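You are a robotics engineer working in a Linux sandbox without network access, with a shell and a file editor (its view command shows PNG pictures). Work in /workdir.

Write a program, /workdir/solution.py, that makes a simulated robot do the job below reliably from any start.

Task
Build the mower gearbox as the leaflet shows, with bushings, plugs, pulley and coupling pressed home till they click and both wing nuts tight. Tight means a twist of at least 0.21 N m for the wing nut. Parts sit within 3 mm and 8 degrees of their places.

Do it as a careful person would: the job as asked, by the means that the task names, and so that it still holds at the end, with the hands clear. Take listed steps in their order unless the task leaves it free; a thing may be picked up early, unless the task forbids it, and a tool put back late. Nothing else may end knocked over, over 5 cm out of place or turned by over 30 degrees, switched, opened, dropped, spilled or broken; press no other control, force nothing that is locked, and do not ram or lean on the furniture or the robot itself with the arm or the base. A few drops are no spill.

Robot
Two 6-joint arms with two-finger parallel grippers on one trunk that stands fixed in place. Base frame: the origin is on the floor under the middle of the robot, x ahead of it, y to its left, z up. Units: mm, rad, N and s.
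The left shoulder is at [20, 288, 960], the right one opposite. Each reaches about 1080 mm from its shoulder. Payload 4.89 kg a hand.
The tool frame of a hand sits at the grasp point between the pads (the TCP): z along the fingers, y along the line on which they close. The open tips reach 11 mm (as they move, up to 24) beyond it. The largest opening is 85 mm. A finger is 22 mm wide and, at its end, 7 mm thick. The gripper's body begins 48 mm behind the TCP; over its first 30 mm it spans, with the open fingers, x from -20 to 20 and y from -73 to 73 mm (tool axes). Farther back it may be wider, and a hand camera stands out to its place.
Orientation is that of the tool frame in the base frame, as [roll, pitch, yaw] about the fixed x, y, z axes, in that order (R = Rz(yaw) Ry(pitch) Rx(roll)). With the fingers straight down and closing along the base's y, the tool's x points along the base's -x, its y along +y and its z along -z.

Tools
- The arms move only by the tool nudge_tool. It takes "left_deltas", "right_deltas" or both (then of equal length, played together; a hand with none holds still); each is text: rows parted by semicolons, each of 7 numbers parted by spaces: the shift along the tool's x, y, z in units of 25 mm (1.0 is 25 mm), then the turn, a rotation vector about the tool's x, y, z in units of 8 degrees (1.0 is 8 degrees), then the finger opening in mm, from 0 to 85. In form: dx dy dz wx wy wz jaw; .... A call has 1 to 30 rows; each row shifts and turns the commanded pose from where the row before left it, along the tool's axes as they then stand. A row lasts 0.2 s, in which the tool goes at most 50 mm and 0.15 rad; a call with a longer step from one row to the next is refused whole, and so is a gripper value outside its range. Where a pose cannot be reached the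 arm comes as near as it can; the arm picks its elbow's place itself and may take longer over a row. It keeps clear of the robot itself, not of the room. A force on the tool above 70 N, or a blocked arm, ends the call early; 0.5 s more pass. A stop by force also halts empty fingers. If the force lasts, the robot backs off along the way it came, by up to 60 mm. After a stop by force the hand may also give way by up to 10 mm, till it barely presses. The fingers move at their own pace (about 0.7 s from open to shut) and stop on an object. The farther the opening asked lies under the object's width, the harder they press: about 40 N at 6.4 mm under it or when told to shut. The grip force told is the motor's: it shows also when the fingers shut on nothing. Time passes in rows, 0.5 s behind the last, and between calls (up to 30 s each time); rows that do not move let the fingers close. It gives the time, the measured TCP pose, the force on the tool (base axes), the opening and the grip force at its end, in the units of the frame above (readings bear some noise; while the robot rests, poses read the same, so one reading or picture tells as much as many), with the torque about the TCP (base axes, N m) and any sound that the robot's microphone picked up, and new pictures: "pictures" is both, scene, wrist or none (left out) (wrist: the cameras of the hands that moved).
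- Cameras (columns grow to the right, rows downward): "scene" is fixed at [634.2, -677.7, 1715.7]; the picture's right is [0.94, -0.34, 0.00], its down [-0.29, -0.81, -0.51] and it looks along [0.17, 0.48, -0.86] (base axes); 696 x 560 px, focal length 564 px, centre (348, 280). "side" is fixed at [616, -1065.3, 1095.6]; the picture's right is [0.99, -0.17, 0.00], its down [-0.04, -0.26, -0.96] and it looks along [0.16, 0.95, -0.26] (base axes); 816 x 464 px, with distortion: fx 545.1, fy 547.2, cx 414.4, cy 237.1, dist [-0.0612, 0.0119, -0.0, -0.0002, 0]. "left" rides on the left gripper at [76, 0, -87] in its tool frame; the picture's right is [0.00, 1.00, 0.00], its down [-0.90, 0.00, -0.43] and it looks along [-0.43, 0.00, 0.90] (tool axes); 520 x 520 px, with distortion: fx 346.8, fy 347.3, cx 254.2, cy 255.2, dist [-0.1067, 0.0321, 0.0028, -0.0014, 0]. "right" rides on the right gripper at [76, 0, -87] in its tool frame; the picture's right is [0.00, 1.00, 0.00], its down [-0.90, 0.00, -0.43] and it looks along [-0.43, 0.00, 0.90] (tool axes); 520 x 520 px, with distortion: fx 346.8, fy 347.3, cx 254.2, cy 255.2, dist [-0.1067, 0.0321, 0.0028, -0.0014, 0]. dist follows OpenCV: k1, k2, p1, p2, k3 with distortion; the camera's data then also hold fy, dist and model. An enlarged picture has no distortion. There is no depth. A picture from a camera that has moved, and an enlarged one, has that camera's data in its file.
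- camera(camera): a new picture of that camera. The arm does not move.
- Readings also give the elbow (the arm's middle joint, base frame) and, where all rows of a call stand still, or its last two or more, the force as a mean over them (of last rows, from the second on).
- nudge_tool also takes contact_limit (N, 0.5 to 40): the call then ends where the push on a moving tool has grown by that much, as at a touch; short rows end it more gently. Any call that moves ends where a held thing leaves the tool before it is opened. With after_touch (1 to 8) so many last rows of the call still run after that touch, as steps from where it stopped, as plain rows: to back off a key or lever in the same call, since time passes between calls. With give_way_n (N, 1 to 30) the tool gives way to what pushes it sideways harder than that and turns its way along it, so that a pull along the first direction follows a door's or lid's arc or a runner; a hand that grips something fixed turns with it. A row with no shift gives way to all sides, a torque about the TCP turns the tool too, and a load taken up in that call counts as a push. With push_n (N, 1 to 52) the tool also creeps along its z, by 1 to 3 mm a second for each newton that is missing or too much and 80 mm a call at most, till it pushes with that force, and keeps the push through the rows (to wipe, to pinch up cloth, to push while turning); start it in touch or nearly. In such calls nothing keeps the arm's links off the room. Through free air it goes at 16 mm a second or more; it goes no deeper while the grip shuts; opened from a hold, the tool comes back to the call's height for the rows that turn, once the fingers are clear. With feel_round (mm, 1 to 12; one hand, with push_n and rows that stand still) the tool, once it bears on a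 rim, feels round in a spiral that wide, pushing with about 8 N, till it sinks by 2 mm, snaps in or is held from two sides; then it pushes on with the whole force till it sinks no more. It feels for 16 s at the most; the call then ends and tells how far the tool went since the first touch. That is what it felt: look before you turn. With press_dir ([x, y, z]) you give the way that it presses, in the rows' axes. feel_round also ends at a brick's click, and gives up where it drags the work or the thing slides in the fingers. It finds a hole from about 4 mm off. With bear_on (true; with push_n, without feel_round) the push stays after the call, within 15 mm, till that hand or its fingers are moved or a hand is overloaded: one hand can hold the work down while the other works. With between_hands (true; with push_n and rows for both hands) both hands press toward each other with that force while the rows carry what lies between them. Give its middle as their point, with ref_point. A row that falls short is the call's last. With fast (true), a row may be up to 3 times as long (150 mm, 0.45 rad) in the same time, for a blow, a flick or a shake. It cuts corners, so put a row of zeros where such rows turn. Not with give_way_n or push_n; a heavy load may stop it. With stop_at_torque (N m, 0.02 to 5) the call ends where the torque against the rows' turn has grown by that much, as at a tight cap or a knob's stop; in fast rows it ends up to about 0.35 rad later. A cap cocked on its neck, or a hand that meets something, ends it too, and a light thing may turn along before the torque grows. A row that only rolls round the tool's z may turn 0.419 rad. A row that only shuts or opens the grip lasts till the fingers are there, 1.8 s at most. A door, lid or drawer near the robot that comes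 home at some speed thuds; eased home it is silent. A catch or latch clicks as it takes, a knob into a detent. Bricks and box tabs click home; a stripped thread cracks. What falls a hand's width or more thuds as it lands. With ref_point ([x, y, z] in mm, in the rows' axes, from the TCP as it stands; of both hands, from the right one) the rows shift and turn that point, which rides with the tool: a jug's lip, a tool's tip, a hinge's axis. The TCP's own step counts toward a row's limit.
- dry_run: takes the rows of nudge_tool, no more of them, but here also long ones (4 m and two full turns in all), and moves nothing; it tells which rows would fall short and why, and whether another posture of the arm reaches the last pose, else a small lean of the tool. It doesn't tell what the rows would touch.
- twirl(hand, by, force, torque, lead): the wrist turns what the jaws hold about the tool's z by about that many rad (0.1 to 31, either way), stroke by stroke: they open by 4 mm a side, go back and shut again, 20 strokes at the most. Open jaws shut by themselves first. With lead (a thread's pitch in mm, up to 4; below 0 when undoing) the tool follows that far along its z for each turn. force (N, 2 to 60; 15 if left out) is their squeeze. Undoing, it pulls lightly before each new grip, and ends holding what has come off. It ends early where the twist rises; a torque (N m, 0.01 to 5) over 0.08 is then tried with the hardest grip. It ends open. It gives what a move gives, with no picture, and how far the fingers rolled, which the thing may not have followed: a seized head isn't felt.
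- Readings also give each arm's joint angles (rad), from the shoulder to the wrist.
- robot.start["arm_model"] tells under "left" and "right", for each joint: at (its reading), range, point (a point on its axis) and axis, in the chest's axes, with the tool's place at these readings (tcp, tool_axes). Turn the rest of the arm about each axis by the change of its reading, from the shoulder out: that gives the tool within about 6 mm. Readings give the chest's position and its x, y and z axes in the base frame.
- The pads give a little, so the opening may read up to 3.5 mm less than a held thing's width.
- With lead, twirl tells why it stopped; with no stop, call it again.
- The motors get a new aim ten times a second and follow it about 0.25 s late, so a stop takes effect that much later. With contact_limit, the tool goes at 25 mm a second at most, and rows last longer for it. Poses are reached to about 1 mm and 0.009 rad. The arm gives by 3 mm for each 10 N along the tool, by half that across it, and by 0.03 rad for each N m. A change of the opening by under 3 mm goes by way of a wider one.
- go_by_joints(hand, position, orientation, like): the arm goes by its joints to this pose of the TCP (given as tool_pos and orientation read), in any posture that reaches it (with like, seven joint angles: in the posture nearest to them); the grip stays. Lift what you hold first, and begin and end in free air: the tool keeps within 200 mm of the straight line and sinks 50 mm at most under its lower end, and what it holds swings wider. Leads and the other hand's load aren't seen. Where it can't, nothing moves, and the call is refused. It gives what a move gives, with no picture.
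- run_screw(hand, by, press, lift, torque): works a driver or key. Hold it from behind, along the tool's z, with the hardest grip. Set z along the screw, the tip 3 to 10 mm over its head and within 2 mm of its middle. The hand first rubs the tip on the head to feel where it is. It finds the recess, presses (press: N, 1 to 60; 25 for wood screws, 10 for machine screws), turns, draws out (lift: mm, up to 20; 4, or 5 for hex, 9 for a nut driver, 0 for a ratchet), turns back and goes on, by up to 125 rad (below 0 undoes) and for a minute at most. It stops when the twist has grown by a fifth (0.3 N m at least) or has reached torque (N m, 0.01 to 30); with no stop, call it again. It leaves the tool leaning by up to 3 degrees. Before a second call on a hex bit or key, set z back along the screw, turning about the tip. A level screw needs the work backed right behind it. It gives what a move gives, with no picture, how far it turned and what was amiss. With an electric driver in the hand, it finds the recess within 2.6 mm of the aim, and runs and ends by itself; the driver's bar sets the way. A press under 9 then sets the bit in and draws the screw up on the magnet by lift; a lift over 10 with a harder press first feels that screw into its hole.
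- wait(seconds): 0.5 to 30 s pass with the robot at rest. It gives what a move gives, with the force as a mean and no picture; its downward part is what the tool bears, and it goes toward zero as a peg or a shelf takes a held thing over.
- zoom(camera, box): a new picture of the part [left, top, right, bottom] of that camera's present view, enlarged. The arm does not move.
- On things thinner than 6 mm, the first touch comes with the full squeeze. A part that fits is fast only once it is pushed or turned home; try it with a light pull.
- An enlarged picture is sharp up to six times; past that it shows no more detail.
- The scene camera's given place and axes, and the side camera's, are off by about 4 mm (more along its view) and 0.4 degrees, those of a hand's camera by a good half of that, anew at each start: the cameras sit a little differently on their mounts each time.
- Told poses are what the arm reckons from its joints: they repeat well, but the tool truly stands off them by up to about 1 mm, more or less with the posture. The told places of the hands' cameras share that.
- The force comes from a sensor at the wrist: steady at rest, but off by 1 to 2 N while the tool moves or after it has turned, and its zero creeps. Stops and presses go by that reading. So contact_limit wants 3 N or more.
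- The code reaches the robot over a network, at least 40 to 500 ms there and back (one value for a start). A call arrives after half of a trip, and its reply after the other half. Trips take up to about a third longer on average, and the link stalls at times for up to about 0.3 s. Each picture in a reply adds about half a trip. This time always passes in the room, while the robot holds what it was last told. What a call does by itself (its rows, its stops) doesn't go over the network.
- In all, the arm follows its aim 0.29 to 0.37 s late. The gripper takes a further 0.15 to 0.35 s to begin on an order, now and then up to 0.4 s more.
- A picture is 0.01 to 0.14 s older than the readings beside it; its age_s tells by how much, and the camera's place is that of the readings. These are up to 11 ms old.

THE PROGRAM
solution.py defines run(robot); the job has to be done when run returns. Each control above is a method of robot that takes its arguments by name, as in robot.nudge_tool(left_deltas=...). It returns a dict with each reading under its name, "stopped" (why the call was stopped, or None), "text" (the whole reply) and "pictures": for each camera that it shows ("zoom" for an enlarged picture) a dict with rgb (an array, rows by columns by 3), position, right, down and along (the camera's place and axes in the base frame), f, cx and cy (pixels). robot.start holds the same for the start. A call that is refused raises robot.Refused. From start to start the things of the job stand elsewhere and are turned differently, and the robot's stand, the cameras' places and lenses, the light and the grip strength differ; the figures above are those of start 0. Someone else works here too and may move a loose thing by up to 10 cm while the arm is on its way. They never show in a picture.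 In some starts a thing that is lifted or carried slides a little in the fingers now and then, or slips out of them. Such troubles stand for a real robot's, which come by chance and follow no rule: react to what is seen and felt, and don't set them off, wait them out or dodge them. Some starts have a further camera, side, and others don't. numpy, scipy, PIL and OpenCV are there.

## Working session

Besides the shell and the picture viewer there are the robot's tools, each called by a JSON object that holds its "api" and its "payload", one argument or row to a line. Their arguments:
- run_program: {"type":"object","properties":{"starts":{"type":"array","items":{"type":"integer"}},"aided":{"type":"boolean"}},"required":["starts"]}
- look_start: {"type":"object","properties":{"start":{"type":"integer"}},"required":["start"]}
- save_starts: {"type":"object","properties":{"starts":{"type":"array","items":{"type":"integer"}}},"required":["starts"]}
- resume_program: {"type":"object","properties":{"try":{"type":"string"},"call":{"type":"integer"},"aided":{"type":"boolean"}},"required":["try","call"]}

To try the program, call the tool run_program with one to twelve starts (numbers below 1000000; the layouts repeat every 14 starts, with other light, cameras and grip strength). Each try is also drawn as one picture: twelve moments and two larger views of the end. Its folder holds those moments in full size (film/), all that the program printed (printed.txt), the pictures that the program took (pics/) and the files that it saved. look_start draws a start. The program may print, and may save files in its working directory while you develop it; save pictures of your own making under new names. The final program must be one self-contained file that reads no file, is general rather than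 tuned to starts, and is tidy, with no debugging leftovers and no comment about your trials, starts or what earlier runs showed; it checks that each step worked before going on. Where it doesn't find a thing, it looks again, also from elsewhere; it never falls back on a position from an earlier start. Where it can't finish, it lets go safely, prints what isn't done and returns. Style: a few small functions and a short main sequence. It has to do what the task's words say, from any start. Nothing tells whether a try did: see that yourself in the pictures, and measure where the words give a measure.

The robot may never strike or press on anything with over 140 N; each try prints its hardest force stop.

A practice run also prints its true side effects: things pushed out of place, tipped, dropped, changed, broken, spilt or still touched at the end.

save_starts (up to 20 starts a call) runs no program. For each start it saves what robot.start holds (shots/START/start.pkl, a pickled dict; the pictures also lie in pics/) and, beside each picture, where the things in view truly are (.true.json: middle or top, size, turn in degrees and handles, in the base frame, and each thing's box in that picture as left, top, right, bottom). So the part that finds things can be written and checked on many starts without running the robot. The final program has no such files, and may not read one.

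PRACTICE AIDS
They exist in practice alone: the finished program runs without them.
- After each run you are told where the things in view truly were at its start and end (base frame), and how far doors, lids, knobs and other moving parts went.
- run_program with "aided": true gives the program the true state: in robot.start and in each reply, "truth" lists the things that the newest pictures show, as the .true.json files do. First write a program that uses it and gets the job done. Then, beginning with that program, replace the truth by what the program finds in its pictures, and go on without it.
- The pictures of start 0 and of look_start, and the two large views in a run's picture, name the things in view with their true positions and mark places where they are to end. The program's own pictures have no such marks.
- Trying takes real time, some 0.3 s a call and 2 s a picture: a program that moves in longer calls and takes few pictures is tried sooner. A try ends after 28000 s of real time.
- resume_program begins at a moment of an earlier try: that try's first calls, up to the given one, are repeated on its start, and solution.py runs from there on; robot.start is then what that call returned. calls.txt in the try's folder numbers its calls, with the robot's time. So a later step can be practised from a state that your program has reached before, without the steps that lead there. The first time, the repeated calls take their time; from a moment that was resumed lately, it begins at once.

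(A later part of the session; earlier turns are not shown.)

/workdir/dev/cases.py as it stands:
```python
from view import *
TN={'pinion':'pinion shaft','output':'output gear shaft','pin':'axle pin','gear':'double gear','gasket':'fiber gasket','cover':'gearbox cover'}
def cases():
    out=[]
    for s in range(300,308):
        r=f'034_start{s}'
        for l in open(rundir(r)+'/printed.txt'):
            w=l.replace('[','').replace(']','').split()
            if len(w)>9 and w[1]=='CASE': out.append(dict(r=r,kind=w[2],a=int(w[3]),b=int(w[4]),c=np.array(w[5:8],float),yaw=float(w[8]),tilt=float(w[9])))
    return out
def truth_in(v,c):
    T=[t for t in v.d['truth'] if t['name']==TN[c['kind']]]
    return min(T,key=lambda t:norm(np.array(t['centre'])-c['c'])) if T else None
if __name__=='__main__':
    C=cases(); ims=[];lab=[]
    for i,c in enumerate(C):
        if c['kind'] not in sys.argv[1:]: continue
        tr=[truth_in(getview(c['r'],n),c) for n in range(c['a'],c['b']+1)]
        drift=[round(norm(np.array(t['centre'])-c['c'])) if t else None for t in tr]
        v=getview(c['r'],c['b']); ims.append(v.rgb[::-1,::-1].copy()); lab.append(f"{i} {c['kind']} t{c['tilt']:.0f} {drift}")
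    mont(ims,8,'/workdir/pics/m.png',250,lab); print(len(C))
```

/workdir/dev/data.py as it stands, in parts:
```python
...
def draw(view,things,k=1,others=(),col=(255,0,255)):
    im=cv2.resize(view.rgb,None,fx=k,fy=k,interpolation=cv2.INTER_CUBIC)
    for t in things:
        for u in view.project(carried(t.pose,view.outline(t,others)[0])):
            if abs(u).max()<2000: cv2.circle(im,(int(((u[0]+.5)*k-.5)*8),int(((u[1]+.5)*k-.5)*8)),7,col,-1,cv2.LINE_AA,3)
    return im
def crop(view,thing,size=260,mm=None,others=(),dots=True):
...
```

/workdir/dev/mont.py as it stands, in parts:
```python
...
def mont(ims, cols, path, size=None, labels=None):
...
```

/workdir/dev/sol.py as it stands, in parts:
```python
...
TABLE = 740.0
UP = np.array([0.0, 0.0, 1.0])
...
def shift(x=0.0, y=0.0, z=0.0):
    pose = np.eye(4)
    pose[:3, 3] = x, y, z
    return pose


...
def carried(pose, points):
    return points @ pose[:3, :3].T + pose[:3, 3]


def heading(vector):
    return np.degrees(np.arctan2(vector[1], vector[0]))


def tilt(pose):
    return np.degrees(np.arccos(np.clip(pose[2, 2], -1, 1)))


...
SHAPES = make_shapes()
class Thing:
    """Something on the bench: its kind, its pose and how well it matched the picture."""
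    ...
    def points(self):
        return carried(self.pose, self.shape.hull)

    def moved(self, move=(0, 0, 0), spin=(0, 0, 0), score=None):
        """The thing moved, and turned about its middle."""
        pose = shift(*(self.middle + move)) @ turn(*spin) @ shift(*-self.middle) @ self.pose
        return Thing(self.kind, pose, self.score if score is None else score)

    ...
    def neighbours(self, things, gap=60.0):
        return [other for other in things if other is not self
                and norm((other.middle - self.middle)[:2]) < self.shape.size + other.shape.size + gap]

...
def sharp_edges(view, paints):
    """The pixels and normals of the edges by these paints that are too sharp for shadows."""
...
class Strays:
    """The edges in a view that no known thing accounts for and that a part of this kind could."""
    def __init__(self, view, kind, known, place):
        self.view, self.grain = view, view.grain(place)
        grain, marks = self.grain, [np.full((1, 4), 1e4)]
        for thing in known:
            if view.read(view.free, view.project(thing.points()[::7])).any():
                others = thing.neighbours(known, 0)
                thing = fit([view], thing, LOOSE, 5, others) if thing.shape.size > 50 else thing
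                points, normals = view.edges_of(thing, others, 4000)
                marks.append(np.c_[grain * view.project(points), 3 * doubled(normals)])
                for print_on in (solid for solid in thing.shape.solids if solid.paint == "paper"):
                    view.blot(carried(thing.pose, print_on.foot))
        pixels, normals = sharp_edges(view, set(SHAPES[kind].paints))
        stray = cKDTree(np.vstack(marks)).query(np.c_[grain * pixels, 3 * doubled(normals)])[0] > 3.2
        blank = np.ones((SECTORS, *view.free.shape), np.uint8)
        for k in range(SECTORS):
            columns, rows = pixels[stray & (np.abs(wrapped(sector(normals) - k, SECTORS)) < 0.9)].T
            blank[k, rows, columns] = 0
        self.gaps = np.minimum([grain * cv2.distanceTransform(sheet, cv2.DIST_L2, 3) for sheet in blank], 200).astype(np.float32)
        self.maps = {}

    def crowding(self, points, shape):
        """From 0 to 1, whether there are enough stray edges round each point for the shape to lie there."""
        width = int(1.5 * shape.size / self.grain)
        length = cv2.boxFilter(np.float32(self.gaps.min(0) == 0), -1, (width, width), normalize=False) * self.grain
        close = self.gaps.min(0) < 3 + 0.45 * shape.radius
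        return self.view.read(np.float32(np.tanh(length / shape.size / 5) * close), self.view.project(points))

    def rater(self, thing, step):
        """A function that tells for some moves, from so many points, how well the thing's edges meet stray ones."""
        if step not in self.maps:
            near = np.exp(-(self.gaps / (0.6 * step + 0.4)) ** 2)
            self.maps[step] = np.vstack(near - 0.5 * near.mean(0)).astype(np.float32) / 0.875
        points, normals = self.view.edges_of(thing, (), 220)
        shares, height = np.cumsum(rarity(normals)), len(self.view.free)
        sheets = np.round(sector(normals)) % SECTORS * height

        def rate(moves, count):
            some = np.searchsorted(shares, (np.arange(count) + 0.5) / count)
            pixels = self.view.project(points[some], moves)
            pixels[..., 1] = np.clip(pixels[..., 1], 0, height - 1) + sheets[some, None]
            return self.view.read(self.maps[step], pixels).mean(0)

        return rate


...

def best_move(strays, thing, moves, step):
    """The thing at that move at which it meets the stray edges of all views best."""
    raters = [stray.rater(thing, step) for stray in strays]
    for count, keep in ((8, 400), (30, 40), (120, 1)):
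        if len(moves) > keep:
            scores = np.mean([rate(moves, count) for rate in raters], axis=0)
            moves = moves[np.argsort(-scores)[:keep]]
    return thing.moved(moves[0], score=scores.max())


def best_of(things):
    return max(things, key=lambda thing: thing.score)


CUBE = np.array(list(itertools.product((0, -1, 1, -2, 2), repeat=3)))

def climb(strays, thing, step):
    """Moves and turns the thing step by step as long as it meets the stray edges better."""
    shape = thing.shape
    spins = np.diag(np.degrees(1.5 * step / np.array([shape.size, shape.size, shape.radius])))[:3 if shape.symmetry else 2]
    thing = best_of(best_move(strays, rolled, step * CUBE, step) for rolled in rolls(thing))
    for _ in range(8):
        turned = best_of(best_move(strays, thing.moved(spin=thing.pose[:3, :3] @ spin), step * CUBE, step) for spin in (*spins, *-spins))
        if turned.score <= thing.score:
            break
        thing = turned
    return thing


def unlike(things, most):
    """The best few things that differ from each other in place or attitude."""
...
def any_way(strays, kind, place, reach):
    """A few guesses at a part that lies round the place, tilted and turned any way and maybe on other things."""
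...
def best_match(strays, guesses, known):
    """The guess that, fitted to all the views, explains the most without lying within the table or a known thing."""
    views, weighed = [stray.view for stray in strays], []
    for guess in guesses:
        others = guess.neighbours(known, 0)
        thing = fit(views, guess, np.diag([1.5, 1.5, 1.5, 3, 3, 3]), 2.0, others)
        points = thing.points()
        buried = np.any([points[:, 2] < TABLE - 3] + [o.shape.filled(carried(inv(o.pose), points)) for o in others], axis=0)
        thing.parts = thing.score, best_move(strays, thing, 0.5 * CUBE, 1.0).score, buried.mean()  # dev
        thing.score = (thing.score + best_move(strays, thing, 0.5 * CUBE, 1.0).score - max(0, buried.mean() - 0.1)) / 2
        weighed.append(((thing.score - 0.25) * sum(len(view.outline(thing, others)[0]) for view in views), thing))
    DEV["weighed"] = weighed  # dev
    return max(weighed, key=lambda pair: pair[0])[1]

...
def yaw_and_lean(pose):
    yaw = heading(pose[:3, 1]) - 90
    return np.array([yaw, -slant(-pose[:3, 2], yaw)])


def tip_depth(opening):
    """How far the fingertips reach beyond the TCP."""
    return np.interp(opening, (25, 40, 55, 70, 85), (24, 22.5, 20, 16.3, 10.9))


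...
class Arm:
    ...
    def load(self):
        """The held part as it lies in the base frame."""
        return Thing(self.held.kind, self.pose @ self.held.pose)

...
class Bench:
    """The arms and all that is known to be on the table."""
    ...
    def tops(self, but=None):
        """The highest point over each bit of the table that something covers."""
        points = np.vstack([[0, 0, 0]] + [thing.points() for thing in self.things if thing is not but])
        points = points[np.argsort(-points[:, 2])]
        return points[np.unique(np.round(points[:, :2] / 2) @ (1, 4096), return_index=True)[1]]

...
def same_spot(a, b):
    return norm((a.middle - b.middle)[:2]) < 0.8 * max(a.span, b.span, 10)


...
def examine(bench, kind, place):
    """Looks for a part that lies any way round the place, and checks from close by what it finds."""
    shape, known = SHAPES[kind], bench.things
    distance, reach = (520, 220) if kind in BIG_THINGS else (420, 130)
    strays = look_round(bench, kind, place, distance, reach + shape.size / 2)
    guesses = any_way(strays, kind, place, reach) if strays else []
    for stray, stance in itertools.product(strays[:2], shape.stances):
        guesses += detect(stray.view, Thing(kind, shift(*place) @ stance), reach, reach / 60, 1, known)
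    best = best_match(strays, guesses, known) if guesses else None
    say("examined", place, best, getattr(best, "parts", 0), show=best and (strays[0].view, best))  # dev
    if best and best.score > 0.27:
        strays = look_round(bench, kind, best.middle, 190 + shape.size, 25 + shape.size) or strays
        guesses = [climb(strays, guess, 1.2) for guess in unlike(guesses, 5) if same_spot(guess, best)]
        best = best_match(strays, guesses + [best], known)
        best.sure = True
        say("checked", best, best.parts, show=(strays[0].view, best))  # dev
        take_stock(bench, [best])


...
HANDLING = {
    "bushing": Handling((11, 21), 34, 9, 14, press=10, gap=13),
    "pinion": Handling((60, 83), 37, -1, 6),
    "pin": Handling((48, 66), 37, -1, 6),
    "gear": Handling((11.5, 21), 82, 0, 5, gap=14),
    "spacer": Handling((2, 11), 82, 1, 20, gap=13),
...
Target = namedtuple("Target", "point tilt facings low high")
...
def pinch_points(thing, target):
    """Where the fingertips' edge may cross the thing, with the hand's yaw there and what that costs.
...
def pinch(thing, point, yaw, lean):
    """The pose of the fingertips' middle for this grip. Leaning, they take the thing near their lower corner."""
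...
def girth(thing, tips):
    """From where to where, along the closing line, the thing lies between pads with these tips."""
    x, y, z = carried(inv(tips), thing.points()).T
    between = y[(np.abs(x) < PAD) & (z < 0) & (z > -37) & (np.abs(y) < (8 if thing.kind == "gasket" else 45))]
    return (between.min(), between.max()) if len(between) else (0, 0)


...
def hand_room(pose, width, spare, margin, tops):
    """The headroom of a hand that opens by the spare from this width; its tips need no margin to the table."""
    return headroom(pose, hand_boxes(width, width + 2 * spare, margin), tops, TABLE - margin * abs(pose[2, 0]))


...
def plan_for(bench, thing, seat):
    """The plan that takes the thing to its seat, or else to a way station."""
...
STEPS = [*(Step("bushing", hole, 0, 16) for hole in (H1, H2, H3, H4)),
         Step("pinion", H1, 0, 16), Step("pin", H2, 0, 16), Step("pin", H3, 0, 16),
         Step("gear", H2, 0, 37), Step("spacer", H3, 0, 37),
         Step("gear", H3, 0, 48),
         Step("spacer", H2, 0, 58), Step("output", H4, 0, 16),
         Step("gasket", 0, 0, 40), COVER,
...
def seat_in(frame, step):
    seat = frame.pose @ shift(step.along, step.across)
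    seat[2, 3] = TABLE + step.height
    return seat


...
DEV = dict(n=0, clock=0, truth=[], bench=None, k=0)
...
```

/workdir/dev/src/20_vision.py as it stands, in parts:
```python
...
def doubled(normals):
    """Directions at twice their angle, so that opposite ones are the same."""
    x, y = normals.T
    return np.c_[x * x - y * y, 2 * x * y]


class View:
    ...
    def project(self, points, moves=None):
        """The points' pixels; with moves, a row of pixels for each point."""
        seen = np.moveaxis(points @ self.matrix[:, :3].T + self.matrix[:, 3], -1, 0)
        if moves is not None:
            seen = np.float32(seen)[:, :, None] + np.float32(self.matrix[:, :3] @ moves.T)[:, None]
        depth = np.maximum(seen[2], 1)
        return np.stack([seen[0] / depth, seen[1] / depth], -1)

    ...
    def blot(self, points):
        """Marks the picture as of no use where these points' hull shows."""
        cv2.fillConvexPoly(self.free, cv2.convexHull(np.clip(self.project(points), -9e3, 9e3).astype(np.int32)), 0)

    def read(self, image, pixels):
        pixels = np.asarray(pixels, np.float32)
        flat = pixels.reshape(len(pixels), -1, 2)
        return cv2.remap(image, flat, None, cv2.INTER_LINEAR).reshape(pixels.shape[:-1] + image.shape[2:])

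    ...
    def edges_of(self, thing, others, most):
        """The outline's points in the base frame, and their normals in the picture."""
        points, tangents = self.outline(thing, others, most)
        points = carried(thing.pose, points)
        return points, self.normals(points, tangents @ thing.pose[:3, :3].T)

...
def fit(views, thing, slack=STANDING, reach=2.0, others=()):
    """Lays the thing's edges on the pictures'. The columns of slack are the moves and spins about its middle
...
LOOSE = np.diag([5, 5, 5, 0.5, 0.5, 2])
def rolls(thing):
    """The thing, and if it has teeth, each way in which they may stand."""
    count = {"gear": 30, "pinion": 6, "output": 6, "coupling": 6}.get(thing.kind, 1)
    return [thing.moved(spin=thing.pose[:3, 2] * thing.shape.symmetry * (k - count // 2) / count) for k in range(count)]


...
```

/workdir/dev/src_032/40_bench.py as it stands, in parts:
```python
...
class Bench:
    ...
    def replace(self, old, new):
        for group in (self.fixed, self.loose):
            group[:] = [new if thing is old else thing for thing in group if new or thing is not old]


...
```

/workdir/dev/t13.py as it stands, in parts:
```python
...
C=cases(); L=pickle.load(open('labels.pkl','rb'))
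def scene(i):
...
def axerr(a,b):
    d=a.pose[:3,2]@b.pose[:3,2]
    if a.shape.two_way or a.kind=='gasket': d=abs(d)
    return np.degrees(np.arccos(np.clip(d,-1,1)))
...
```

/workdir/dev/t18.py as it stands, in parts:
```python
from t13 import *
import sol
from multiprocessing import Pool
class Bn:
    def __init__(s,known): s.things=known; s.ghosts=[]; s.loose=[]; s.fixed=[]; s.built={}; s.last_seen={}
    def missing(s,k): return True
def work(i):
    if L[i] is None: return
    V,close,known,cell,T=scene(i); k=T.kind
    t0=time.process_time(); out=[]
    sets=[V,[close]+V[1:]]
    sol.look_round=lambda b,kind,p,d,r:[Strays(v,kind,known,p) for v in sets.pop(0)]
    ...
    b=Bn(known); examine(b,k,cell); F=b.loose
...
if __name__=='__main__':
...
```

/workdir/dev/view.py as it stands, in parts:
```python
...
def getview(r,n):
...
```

View /workdir/pics/m.png

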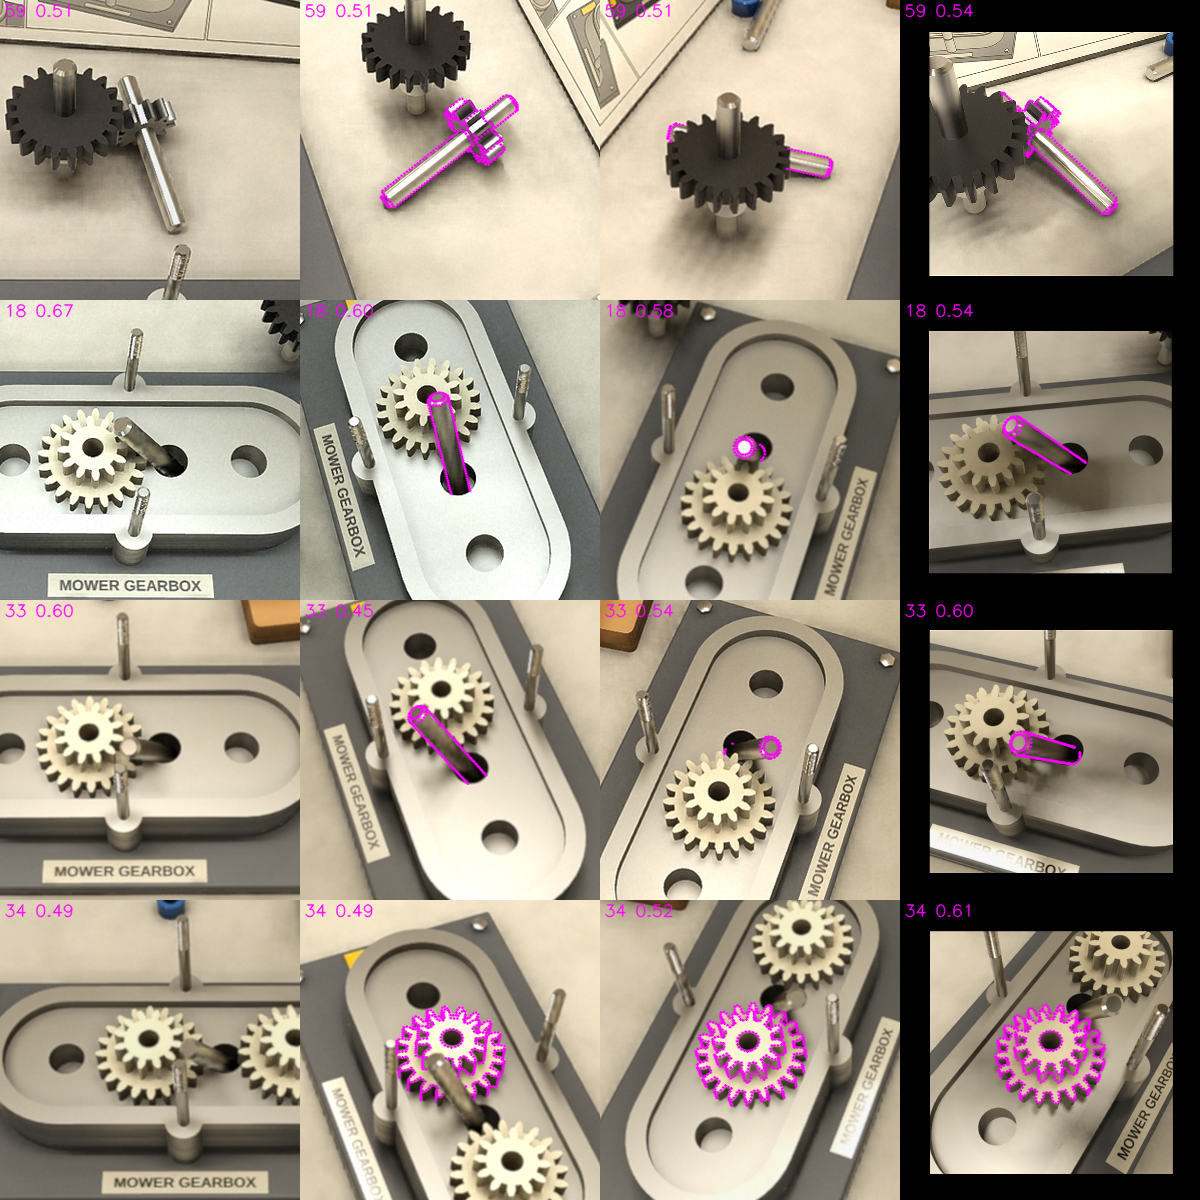

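```bash
cd /workdir/dev; cat > ed.py <<'E'
def sub(p,a,b,n=1):
    s=open(p).read(); assert s.count(a)>=1,(p,a); open(p,'w').write(s.replace(a,b) if n==0 else s.replace(a,b,n))
def between(p,a,b,new):
    s=open(p).read(); i=s.index(a); j=s.index(b,i) if b else len(s); open(p,'w').write(s[:i]+new+s[j:])
H='src/00_head.py'; V='src/20_vision.py'; F='src/25_fallen.py'; A='src/30_arm.py'; B='src/40_bench.py'; P='src/50_plan.py'; W='src/60_work.py'; S='src/10_shapes.py'; D='src/90_dev.py'
E
python3 - <<'E'
from ed import *
between(F,'        grain, marks = self.grain','        blank = np.ones','''        grain, marks = self.grain, [np.full((1, 4), 1e4)]
        for thing in known:
            if view.read(view.free, view.project(thing.points()[::7])).any():
                marks += self.marks(thing, thing.neighbours(known, 0))
        pixels, normals = sharp_edges(view, set(SHAPES[kind].paints))
        stray = cKDTree(np.vstack(marks)).query(np.c_[grain * pixels, 3 * doubled(normals)])[0] > 3.2
''')
sub(F,'''    def crowding(''','''    def marks(self, thing, others):
        """The places and directions of the edges that a known thing accounts for. Print on it is blotted out."""
        view = self.view
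        thing = fit([view], thing, LOOSE, 5, others) if thing.shape.size > 50 else thing
        for sheet in (solid for solid in thing.shape.solids if solid.paint == "paper"):
            view.blot(carried(thing.pose, sheet.foot))
        outlines = [view.edges_of(rolled, others, 4000) for rolled in rolls(thing)]
        return [np.c_[self.grain * view.project(points), 3 * doubled(normals)] for points, normals in outlines]

    def crowding(''')
sub(F,'def rater(self, thing, step):','def rater(self, thing, step, others):')
sub(F,'''        points, normals = self.view.edges_of(thing, (), 220)
''','''        points, normals = self.view.edges_of(thing, others, 220)
        if len(points) < 12:
            return lambda moves, count: np.zeros(len(moves))
''')
sub(F,'def best_move(strays, thing, moves, step):','def best_move(strays, thing, moves, step, others=()):')
sub(F,'stray.rater(thing, step) for','stray.rater(thing, step, others) for')
sub(F,'0.5 * CUBE, 1.0).score','0.5 * CUBE, 1.0, others).score',0)
E
cat src/[0-9]*.py > sol.py; export OMP_NUM_THREADS=1 OPENBLAS_NUM_THREADS=1; time timeout 570 python3 t18.py 59 18 33 34 21 9 20 52 36 58 28 61
```

```text
18 pin t31 (0.46 0.44 0.43: 32.5mm 22deg) (0.41 0.45 0.39: 35.3mm 27deg) 15s BAD
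9 pin t30 (0.62 0.47 0.03: 0.2mm 0deg) (0.63 0.46 0.02: 0.1mm 0deg) 16s 
21 pin t30 (0.60 0.50 0.22: 4.3mm 7deg) (0.49 0.49 0.21: 4.0mm 7deg) 15s BAD
20 pinion t86 (0.47 0.42 0.00: 0.2mm 0deg) (0.42 0.47 0.00: 0.2mm 0deg) 23s 
33 pin t30 (0.43 0.46 0.38: 40.4mm 34deg) (0.40 0.44 0.38: 39.7mm 33deg) 15s BAD
28 gear t0 (0.54 0.56 0.00: 0.1mm 0deg) (0.47 0.57 0.00: 0.2mm 0deg) 25s 
36 pin t90 (0.48 0.44 0.07: 1.7mm 2deg) (0.42 0.53 0.04: 0.2mm 2deg) 15s 
34 gear t0 (0.51 0.54 0.29: 71.6mm 0deg) (0.54 0.55 0.29: 71.6mm 0deg) 19s BAD
58 pin t90 (0.57 0.37 0.23: 2.1mm 1deg) (0.51 0.39 0.17: 1.1mm 1deg) 24s 
52 output t95 (0.53 0.48 0.00: 0.3mm 0deg) (0.46 0.39 0.00: 0.1mm 0deg) 32s 
59 pinion t103 (0.38 0.31 0.02: 0.5mm 7deg) (0.31 0.36 0.00: 0.4mm 6deg) 28s BAD
61 gear t0 (0.49 0.46 0.00: 0.4mm 0deg) (0.51 0.51 0.00: 0.4mm 0deg) 35s 
real	2m23.401s
user	3m33.483s
sys	0m50.963s
```

```bash
cd /workdir/dev; python3 - <<'E'
from ed import *
sub(F,'thing = fit([view], thing, LOOSE, 5, others) if thing.shape.size > 50 else thing','thing = fit([view], thing, LOOSE, 5, others)')
sub(F,'def climb(strays, thing, step):','def climb(strays, thing, step, others=()):')
sub(F,'rolled, step * CUBE, step) for','rolled, step * CUBE, step, others) for')
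sub(F,'''        turned = best_of(best_move(strays, thing.moved(spin=thing.pose[:3, :3] @ spin), step * CUBE, step) for spin in (*spins, *-spins))
''','''        turned = best_of(best_move(strays, thing.moved(spin=thing.pose[:3, :3] @ spin), step * CUBE, step, others)
                         for spin in (*spins, *-spins))
''')
sub(F,' - max(0, buried.mean() - 0.1)) / 2',') / 2 - max(0, buried.mean() - 0.2)')
sub(B,'climb(strays, guess, 1.2) for guess in unlike(guesses, 5) if same_spot(guess, best)]','climb(strays, guess, 1.2, guess.neighbours(known, 0)) for guess in unlike(guesses, 5) if same_spot(guess, best)]')
E
cat src/[0-9]*.py > sol.py; export OMP_NUM_THREADS=1 OPENBLAS_NUM_THREADS=1; time timeout 570 python3 t18.py 59 18 33 34 21 9 20 52 36 58 28 61 51 25
```

```text
18 pin t31 (0.43 0.46 0.41: 35.6mm 37deg) 20s BAD
9 pin t30 (0.62 0.47 0.03: 0.2mm 0deg) (0.63 0.46 0.02: 0.1mm 0deg) 24s 
21 pin t30 (0.60 0.50 0.22: 4.3mm 7deg) (0.48 0.46 0.19: 3.7mm 7deg) 20s BAD
20 pinion t86 (0.47 0.42 0.00: 0.2mm 0deg) (0.42 0.46 0.00: 0.2mm 0deg) 31s 
25 pin t92 (0.50 0.50 0.17: 2.1mm 3deg) (0.48 0.55 0.15: 1.8mm 3deg) 22s 
28 gear t0 (0.54 0.56 0.00: 0.1mm 0deg) (0.47 0.57 0.00: 0.2mm 0deg) 34s 
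33 pin t30 (0.43 0.46 0.38: 40.4mm 34deg) 17s BAD
36 pin t90 (0.48 0.44 0.07: 1.7mm 2deg) (0.46 0.53 0.04: 0.2mm 0deg) 25s 
34 gear t0 (0.50 0.55 0.29: 71.6mm 0deg) (0.54 0.55 0.29: 71.6mm 0deg) 34s BAD
51 pinion t104 (0.48 0.49 0.00: 2.6mm 1deg) (0.49 0.51 0.00: 2.5mm 1deg) 25s 
52 output t95 (0.53 0.48 0.00: 0.3mm 0deg) (0.46 0.39 0.00: 0.1mm 0deg) 27s 
58 pin t90 (0.56 0.38 0.23: 2.1mm 1deg) (0.51 0.40 0.15: 1.0mm 1deg) 17s 
59 pinion t103 (0.32 0.35 0.00: 2.1mm 5deg) (0.28 0.34 0.00: 1.6mm 4deg) 23s BAD
61 gear t0 (0.49 0.46 0.00: 0.4mm 0deg) (0.51 0.51 0.00: 0.4mm 0deg) 23s 
real	3m0.011s
user	5m5.818s
sys	0m39.057s
```

```bash
cd /workdir/dev; cat > t20.py <<'E'
from t13 import *
ims=[];lab=[]
for i in map(int,sys.argv[1:]):
    V,close,known,cell,T=scene(i)
    S=[Strays(v,T.kind,known,cell) for v in V]
    G=any_way(S,T.kind,cell,130); best=best_match(S,G+[T],known)
    print(i,[(round(e),'%.2f'%t.score,np.round(t.parts,2),round(norm(t.middle-T.middle),1),round(axerr(t,T))) for e,t in DEV['weighed']])
    for s in S+[Strays(close,T.kind,known,T.middle)]:
        v=s.view; v.rgb=v.rgb.copy(); v.rgb[s.gaps.min(0)==0]=(0,255,0)
        v.rgb=draw(v,[DEV['weighed'][0][1]]) if s is not S[0] else v.rgb
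        ims.append(crop(v,T,330,mm=150,dots=False)); lab.append('%d'%i)
mont(ims,4,'/workdir/pics/m.png',330,lab)
E
export OMP_NUM_THREADS=1 OPENBLAS_NUM_THREADS=1; python3 t20.py 59 18 34
```

```text
59 [(53, '0.34', array([0.32, 0.35, 0.  ]), np.float64(2.1), 5), (-30, '0.20', array([0.22, 0.18, 0.16]), np.float64(1.9), 170), (-44, '0.18', array([0.24, 0.12, 0.  ]), np.float64(30.2), 169), (104, '0.42', array([0.45, 0.39, 0.  ]), np.float64(0.2), 0)]
18 [(-6, '0.23', array([0.46, 0.44, 0.43]), np.float64(32.5), 22), (-3, '0.24', array([0.43, 0.46, 0.41]), np.float64(35.6), 37), (-18, '0.16', array([0.42, 0.44, 0.47]), np.float64(41.9), 51), (81, '0.53', array([0.62, 0.43, 0.01]), np.float64(0.1), 0)]
34 [(286, '0.43', array([0.5 , 0.55, 0.29]), np.float64(71.6), 0), (-62, '0.18', array([0.45, 0.53, 0.5 ]), np.float64(72.5), 179), (-240, '-0.11', array([0.16, 0.19, 0.48]), np.float64(75.6), 145), (259, '0.43', array([0.5 , 0.54, 0.29]), np.float64(0.1), 0)]
```

View /workdir/pics/m.png

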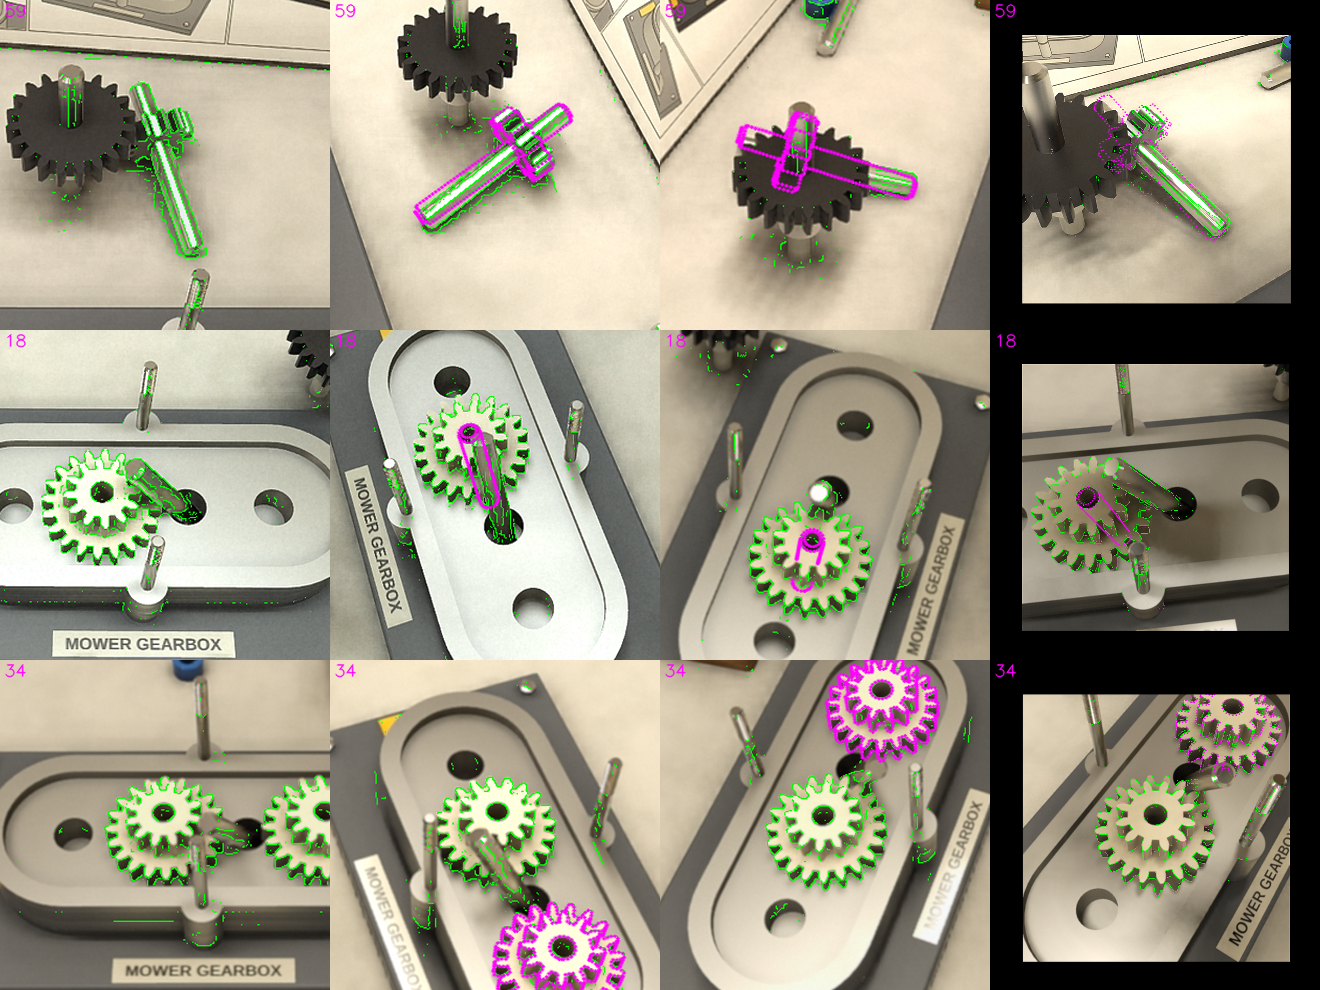

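```bash
cd /workdir/dev; python3 - <<'E'
from ed import *
sub(F,'''        points = thing.points()
        buried = np.any([points[:, 2] < TABLE - 3] +''','''        points = thing.points() + 2.5 * UP
        buried = np.any([points[:, 2] < TABLE] +''')
sub(F,') / 2 - max(0, buried.mean() - 0.2)',') / 2 - buried.mean()')
s=open(F).read()+'''

def polish(strays, thing, known):
    """Fits the thing anew from poses all round its own, as shiny parts show many edges side by side."""
    jolts = np.diag([2.5, 2.5, 2.5] + [np.degrees(4 / thing.shape.size)] * 3)
    for _ in range(2):
        jolted = [thing.moved(jolt[:3], jolt[3:]) for jolt in (*jolts, *-jolts)]
        thing = best_match(strays, jolted + rolls(thing), known)
    thing.sure = True
    return thing
'''
open(F,'w').write(s)
sub(B,'''        best = best_match(strays, guesses + [best], known)
        best.sure = True
''','''        best = polish(strays, best_match(strays, guesses + [best], known), known)
''')
E
cat src/[0-9]*.py > sol.py; export OMP_NUM_THREADS=1 OPENBLAS_NUM_THREADS=1; time timeout 570 python3 t18.py 59 21 9 20 52 36 58 28 61 51 25 27 4 10 43 49
```

```text
4 pin t90 (0.50 0.40 0.04: 2.3mm 1deg) (0.54 0.55 0.06: 0.2mm 0deg) 18s 
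9 pin t30 (0.62 0.47 0.00: 0.2mm 0deg) (0.64 0.48 0.00: 0.1mm 0deg) 18s 
20 pinion t86 (0.47 0.42 0.00: 0.2mm 0deg) (0.44 0.50 0.00: 0.3mm 1deg) 26s 
10 output t62 (0.51 0.52 0.08: 0.2mm 0deg) (0.54 0.55 0.07: 0.9mm 0deg) 31s 
21 pin t30 (0.60 0.50 0.11: 4.3mm 7deg) (0.49 0.47 0.08: 3.6mm 7deg) 15s BAD
25 pin t92 (0.50 0.50 0.00: 2.1mm 3deg) (0.47 0.57 0.00: 1.8mm 2deg) 17s 
27 pin t91 (0.52 0.51 0.00: 1.0mm 3deg) (0.54 0.57 0.00: 0.8mm 3deg) 15s 
36 pin t90 (0.36 0.39 0.00: 4.4mm 1deg) (0.47 0.53 0.04: 0.4mm 0deg) 24s 
28 gear t0 (0.54 0.56 0.00: 0.1mm 0deg) (0.48 0.58 0.00: 0.2mm 0deg) 44s 
43 gear t62 (0.45 0.38 0.00: 0.2mm 0deg) (0.48 0.52 0.00: 0.1mm 0deg) 46s 
49 gear t0 (0.61 0.55 0.00: 0.3mm 0deg) (0.58 0.59 0.00: 0.1mm 0deg) 56s 
51 pinion t104 (0.48 0.49 0.00: 2.6mm 1deg) (0.49 0.60 0.00: 2.5mm 1deg) 33s 
52 output t95 (0.53 0.48 0.00: 0.3mm 0deg) (0.46 0.42 0.00: 1.8mm 0deg) 41s 
58 pin t90 (0.56 0.38 0.01: 2.1mm 1deg) (0.52 0.40 0.00: 1.2mm 1deg) 29s 
59 pinion t103 (0.32 0.35 0.00: 2.1mm 5deg) (0.51 0.45 0.00: 0.7mm 0deg) 36s 
61 gear t0 (0.49 0.46 0.00: 0.4mm 0deg) (0.52 0.52 0.00: 0.4mm 1deg) 61s 
real	4m33.490s
user	8m5.486s
sys	0m25.774s
```

```bash
cd /workdir/dev; cat > t21.py <<'E'
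# planner on the labelled fallen cases
from t13 import *
import sol
sol.say=lambda *a,**k:None
st=pickle.load(open('../shots/0/start.pkl','rb'))
class R: start=st
from multiprocessing import Pool
def work(i):
    if L[i] is None: return
    c=C[i]; v=getview(c['r'],c['a']); th=Thing(c['kind'],L[i]); kind=th.kind
    step=[s for s in STEPS if s.kind==kind][-1]; how=HANDLING[kind]
    b=Bench(R); b.fixtures={t.kind:t for t in v.fixed}; b.loose=v.loose+[th]; t0=time.process_time()
    seat=seat_in(b.fixtures['base'],step); facings = heading(seat[:3, 0]) + np.array([0, 180]) if kind in ("gasket", "cover") else None
    T=Target(seat[:3,3],0,facings,how.low,how.high); txt=''; t=tilt(th.pose); m=th.middle
    for hop in range(4):
        try: p=plan_for(b,th,T)
        except Trouble: txt+='FAIL'; break
        txt+='%.0f>%.0f%s w%.0f'%(yaw_and_lean(p.grip)[1],yaw_and_lean(p.goal)[1],'!'*int(p.spare<5),p.width)
        if p.target is T: txt+=' d%.0f'%p.drop; break
        b.loose.remove(th); th=Thing(kind,p.goal@inv(p.grip)@p.part.pose); b.loose.append(th); txt+=' t%.0f/'%tilt(th.pose)
    print(i,kind,'t%.0f'%t,np.round(m),txt,'%.0fs'%(time.process_time()-t0),flush=True)
if __name__=='__main__':
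    Pool(2).map(work,[i for i,c in enumerate(C) if len(sys.argv)==1 or c['kind'] in sys.argv[1:] or str(i) in sys.argv[1:]],1)
E
export OMP_NUM_THREADS=1 OPENBLAS_NUM_THREADS=1; time timeout 570 python3 t21.py | sort -k2,2 -k1,1n
```

```text
7 cover t0 [770. 240. 762.] 5>5 w22 d-1 0s
14 cover t17 [785. 116. 784.] -0>10 w58 d-1 0s
22 cover t26 [845.  30. 800.] -5>13 w59 d-1 0s
31 cover t30 [793.  76. 785.] -5>25 w62 d-1 0s
38 cover t5 [813. 122. 771.] -0>-4 w22 d-1 0s
47 cover t31 [836. -21. 831.] -0>30 w64 d-1 0s
55 cover t179 [703. -19. 762.] FAIL 3s
62 cover t6 [789.  40. 774.] -0>6 w22 d-1 0s
6 gasket t25 [836.  27. 775.] -0>25 w10 d4 0s
15 gasket t19 [874.  60. 768.] -5>14 w11 d1 0s
23 gasket t13 [838. -22. 828.] 10>-3 w10 d4 1s
30 gasket t0 [895. 120. 753.] -0>-0 w10 d3 1s
39 gasket t27 [826. -12. 800.] 20>-7 w12 d1 0s
46 gasket t13 [836. -32. 823.] 10>-0 w10 d2 1s
54 gasket t22 [823.  60. 767.] -5>17! w11 d2 1s
63 gasket t24 [874. -76. 771.] -5>19 w10 d4 1s
1 gear t7 [838. -34. 787.] 5>-2 w35 d0 1s
5 gear t0 [ 819. -140.  790.] -0>0 w35 d0 0s
8 gear t0 [828. -31. 784.] -0>-0 w35 d0 0s
13 gear t0 [ 702. -129.  750.] -0>-0 w34 d0 0s
17 gear t0 [828. -36. 784.] -0>0 w35 d0 0s
28 gear t0 [ 802. -203.  749.] -0>-0 w35 d0 0s
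34 gear t0 [828. -34. 784.] -0>-0 w34 d0 0s
43 gear t62 [820. -67. 803.] -5>57! w55 d0 0s
44 gear t180 [828.  -7. 784.] 65>-55! w54 t60/35>-25 w54 d0 4s
49 gear t0 [ 820. -141.  789.] -0>-0 w35 d0 1s
50 gear t0 [ 805. -230.  748.] -0>-0 w34 d0 1s
56 gear t0 [ 824. -193.  790.] -0>-0 w34 d0 0s
61 gear t0 [ 827. -193.  811.] -0>-0 w34 d0 1s
2 output t38 [ 812. -100.  796.] 25>-13 w10 d-1 1s
10 output t62 [ 798. -287.  763.] 35>-27 w10 d-1 0s
19 output t93 [ 890. -255.  768.] -5>26 w55 t62/35>-27 w10 d-1 2s
26 output t61 [ 803. -300.  763.] -25>36 w10 d-1 0s
37 output t62 [ 816. -302.  763.] 35>-27 w10 d-1 0s
42 output t0 [ 827. -109.  797.] -0>-0 w10 d-1 0s
52 output t95 [1026. -128.  767.] -40>55 w54 d-1 0s
60 output t62 [1001. -332.  763.] 10>10 w54 t62/35>-27 w10 d-1 4s
0 pin t90 [ 890. -125.  754.] FAIL 60s
4 pin t90 [ 825. -196.  745.] FAIL 58s
9 pin t30 [841. -74. 786.] -5>25 w11 d-1 0s
12 pin t0 [ 902. -235.  773.] -0>-0 w10 d-1 0s
18 pin t31 [830. -60. 786.] -10>21 w10 d-1 0s
21 pin t30 [ 820. -115.  786.] 20>-10 w11 d-1 0s
25 pin t92 [839. -85. 779.] -65>27 w10 d-1 2s
27 pin t91 [ 991. -235.  744.] FAIL 28s
33 pin t30 [822. -64. 786.] -5>25 w11 d-1 1s
36 pin t90 [ 913. -157.  744.] FAIL 45s
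40 pin t90 [839. -51. 779.] 50>-40! w10 d-1 0s
41 pin t0 [ 877. -268.  772.] -0>-0 w10 d-1 0s
48 pin t31 [821. -64. 786.] -0>31 w11 d-1 1s
53 pin t90 [836. -64. 778.] -40>50! w10 d-1 1s
57 pin t91 [1000. -227.  744.] FAIL 27s
58 pin t90 [ 854. -145.  779.] FAIL 67s
20 pinion t86 [814. -43. 800.] -35>51 w10 d-1 0s
35 pinion t95 [997. -75. 756.] 25>25 w10 t95/45>-50 w10 d4 2s
45 pinion t142 [826.  58. 779.] 25>-13 w33 t104/45>-59 w10 d4 3s
51 pinion t104 [674.   3. 752.] 45>-59 w32 t0/-0>-0 w10 d-1 2s
59 pinion t103 [ 966. -101.  754.] 5>5! w10 t103/45>-58 w10 d-1 5s
real	3m3.395s
user	5m28.859s
sys	0m1.489s
```

```bash
cd /workdir/dev; cat > t22.py <<'E'
from t21 import *
for i in map(int,sys.argv[1:]):
    c=C[i]; v=getview(c['r'],c['a']); th=Thing(c['kind'],L[i]); kind=th.kind
    b=Bench(R); b.fixtures={t.kind:t for t in v.fixed}; b.loose=v.loose+[th]; tops=b.tops(th)
    print(i,th.middle,heading(th.pose[:3,2]),'minz',th.points()[:,2].min(),'near',[(t.kind,round(cKDTree(t.points()).query(th.points())[0].min())) for t in th.neighbours(b.things,0)])
    for lean in (0,20,45):
        out=[]
        for point,yaw,cost in pinch_points(th,Target(np.array([0,0,TABLE]),None,None,0,0))[::2]:
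            tips=pinch(th,point,yaw,lean); lo,hi=girth(th,tips); w=hi-lo
            grip=tips@shift(y=(lo+hi)/2,z=-tip_depth(w))
            out.append('w%.0f r%.1f'%(w,hand_room(grip,w,4,1.5,tops)))
        print('  ',lean,out)
E
export OMP_NUM_THREADS=1 OPENBLAS_NUM_THREADS=1; python3 t22.py 0 4 27 36 58
```

```text
0 [ 890.46 -124.67  754.34] 70.18591694183473 minz 749.2357648279178 near [('base', 1), ('leaflet', 98)]
   0 ['w10 r-22.6', 'w10 r2.4', 'w10 r2.4', 'w10 r-22.6', 'w66 r-0.6', 'w17 r-29.6', 'w17 r-29.6', 'w31 r-29.6', 'w31 r-29.6']
   20 ['w10 r-23.1', 'w10 r-20.0', 'w10 r-4.9', 'w10 r-22.9', 'w66 r-0.7', 'w16 r-24.4', 'w16 r-29.7', 'w27 r-25.1', 'w27 r-29.9']
   45 ['w10 r-25.5', 'w10 r-20.5', 'w10 r-15.1', 'w10 r-25.2', 'w66 r-39.7', 'w13 r-31.6', 'w13 r-25.1', 'w20 r-54.1', 'w20 r-25.2']
4 [ 825.19 -196.04  745.18] -161.31881847638468 minz 740.1257235806492 near [('base', 7), ('gear', 16), ('spacer', 0)]
   0 ['w10 r-9.4', 'w10 r-9.4', 'w10 r-8.8', 'w10 r-9.4', 'w66 r-6.7', 'w17 r-9.4', 'w17 r-9.4', 'w31 r-6.7', 'w31 r-6.7']
   20 ['w10 r-9.8', 'w10 r-9.9', 'w10 r-6.3', 'w10 r-6.8', 'w66 r-7.2', 'w16 r-8.1', 'w16 r-4.4', 'w27 r-7.4', 'w27 r-6.9']
   45 ['w10 r-10.9', 'w10 r-11.5', 'w10 r-11.7', 'w10 r-11.7', 'w66 r-77.8', 'w13 r-18.1', 'w13 r-5.2', 'w20 r-15.6', 'w20 r-10.9']
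27 [ 990.82 -235.48  743.7 ] -115.99298403748935 minz 738.0796330123513 near [('rack', 6), ('leaflet', 58)]
   0 ['w10 r-18.4', 'w10 r-18.4', 'w10 r-18.4', 'w10 r-18.3', 'w66 r-18.3', 'w17 r-18.3', 'w17 r-18.3', 'w31 r-18.3', 'w31 r-18.3']
   20 ['w10 r-18.7', 'w10 r-18.5', 'w10 r-18.4', 'w10 r-18.7', 'w66 r-11.0', 'w16 r-18.0', 'w16 r-71.3', 'w27 r-18.4', 'w27 r-71.8']
   45 ['w10 r-64.4', 'w10 r-65.3', 'w10 r-63.7', 'w10 r-76.4', 'w66 r-14.8', 'w13 r-18.5', 'w13 r-143.5', 'w22 r-19.3', 'w22 r-179.0']
36 [ 913.24 -156.86  743.77] -94.85371450649582 minz 738.6959367146098 near [('base', 9), ('rack', 1), ('leaflet', 121)]
   0 ['w10 r-17.9', 'w10 r-17.9', 'w10 r-17.9', 'w10 r-17.9', 'w66 r0.2', 'w17 r-17.9', 'w17 r-17.9', 'w31 r-17.9', 'w31 r-17.9']
   20 ['w10 r-17.9', 'w10 r-18.3', 'w10 r-18.2', 'w10 r-18.3', 'w66 r0.2', 'w16 r-23.7', 'w16 r-17.6', 'w27 r-22.8', 'w27 r-18.2']
   45 ['w10 r-22.2', 'w10 r-18.6', 'w10 r-18.9', 'w10 r-37.2', 'w66 r-29.9', 'w13 r-63.0', 'w13 r-18.9', 'w20 r-60.8', 'w20 r-18.7']
58 [ 853.67 -144.79  779.04] -95.57234114392539 minz 773.8457155032359 near [('base', 1), ('leaflet', 183)]
   0 ['w10 r-4.5', 'w10 r-4.5', 'w10 r-4.5', 'w10 r-4.5', 'w66 r-55.5', 'w17 r-4.5', 'w17 r-4.5', 'w31 r-4.5', 'w31 r-4.5']
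   20 ['w10 r-4.8', 'w10 r-4.6', 'w10 r-4.4', 'w10 r-5.0', 'w66 r-48.3', 'w16 r-12.5', 'w16 r-4.9', 'w27 r-25.0', 'w27 r-6.5']
   45 ['w10 r-18.2', 'w10 r-14.5', 'w10 r-14.3', 'w10 r-28.5', 'w66 r-42.0', 'w13 r-30.9', 'w13 r-5.5', 'w20 r-33.5', 'w20 r-42.9']
```

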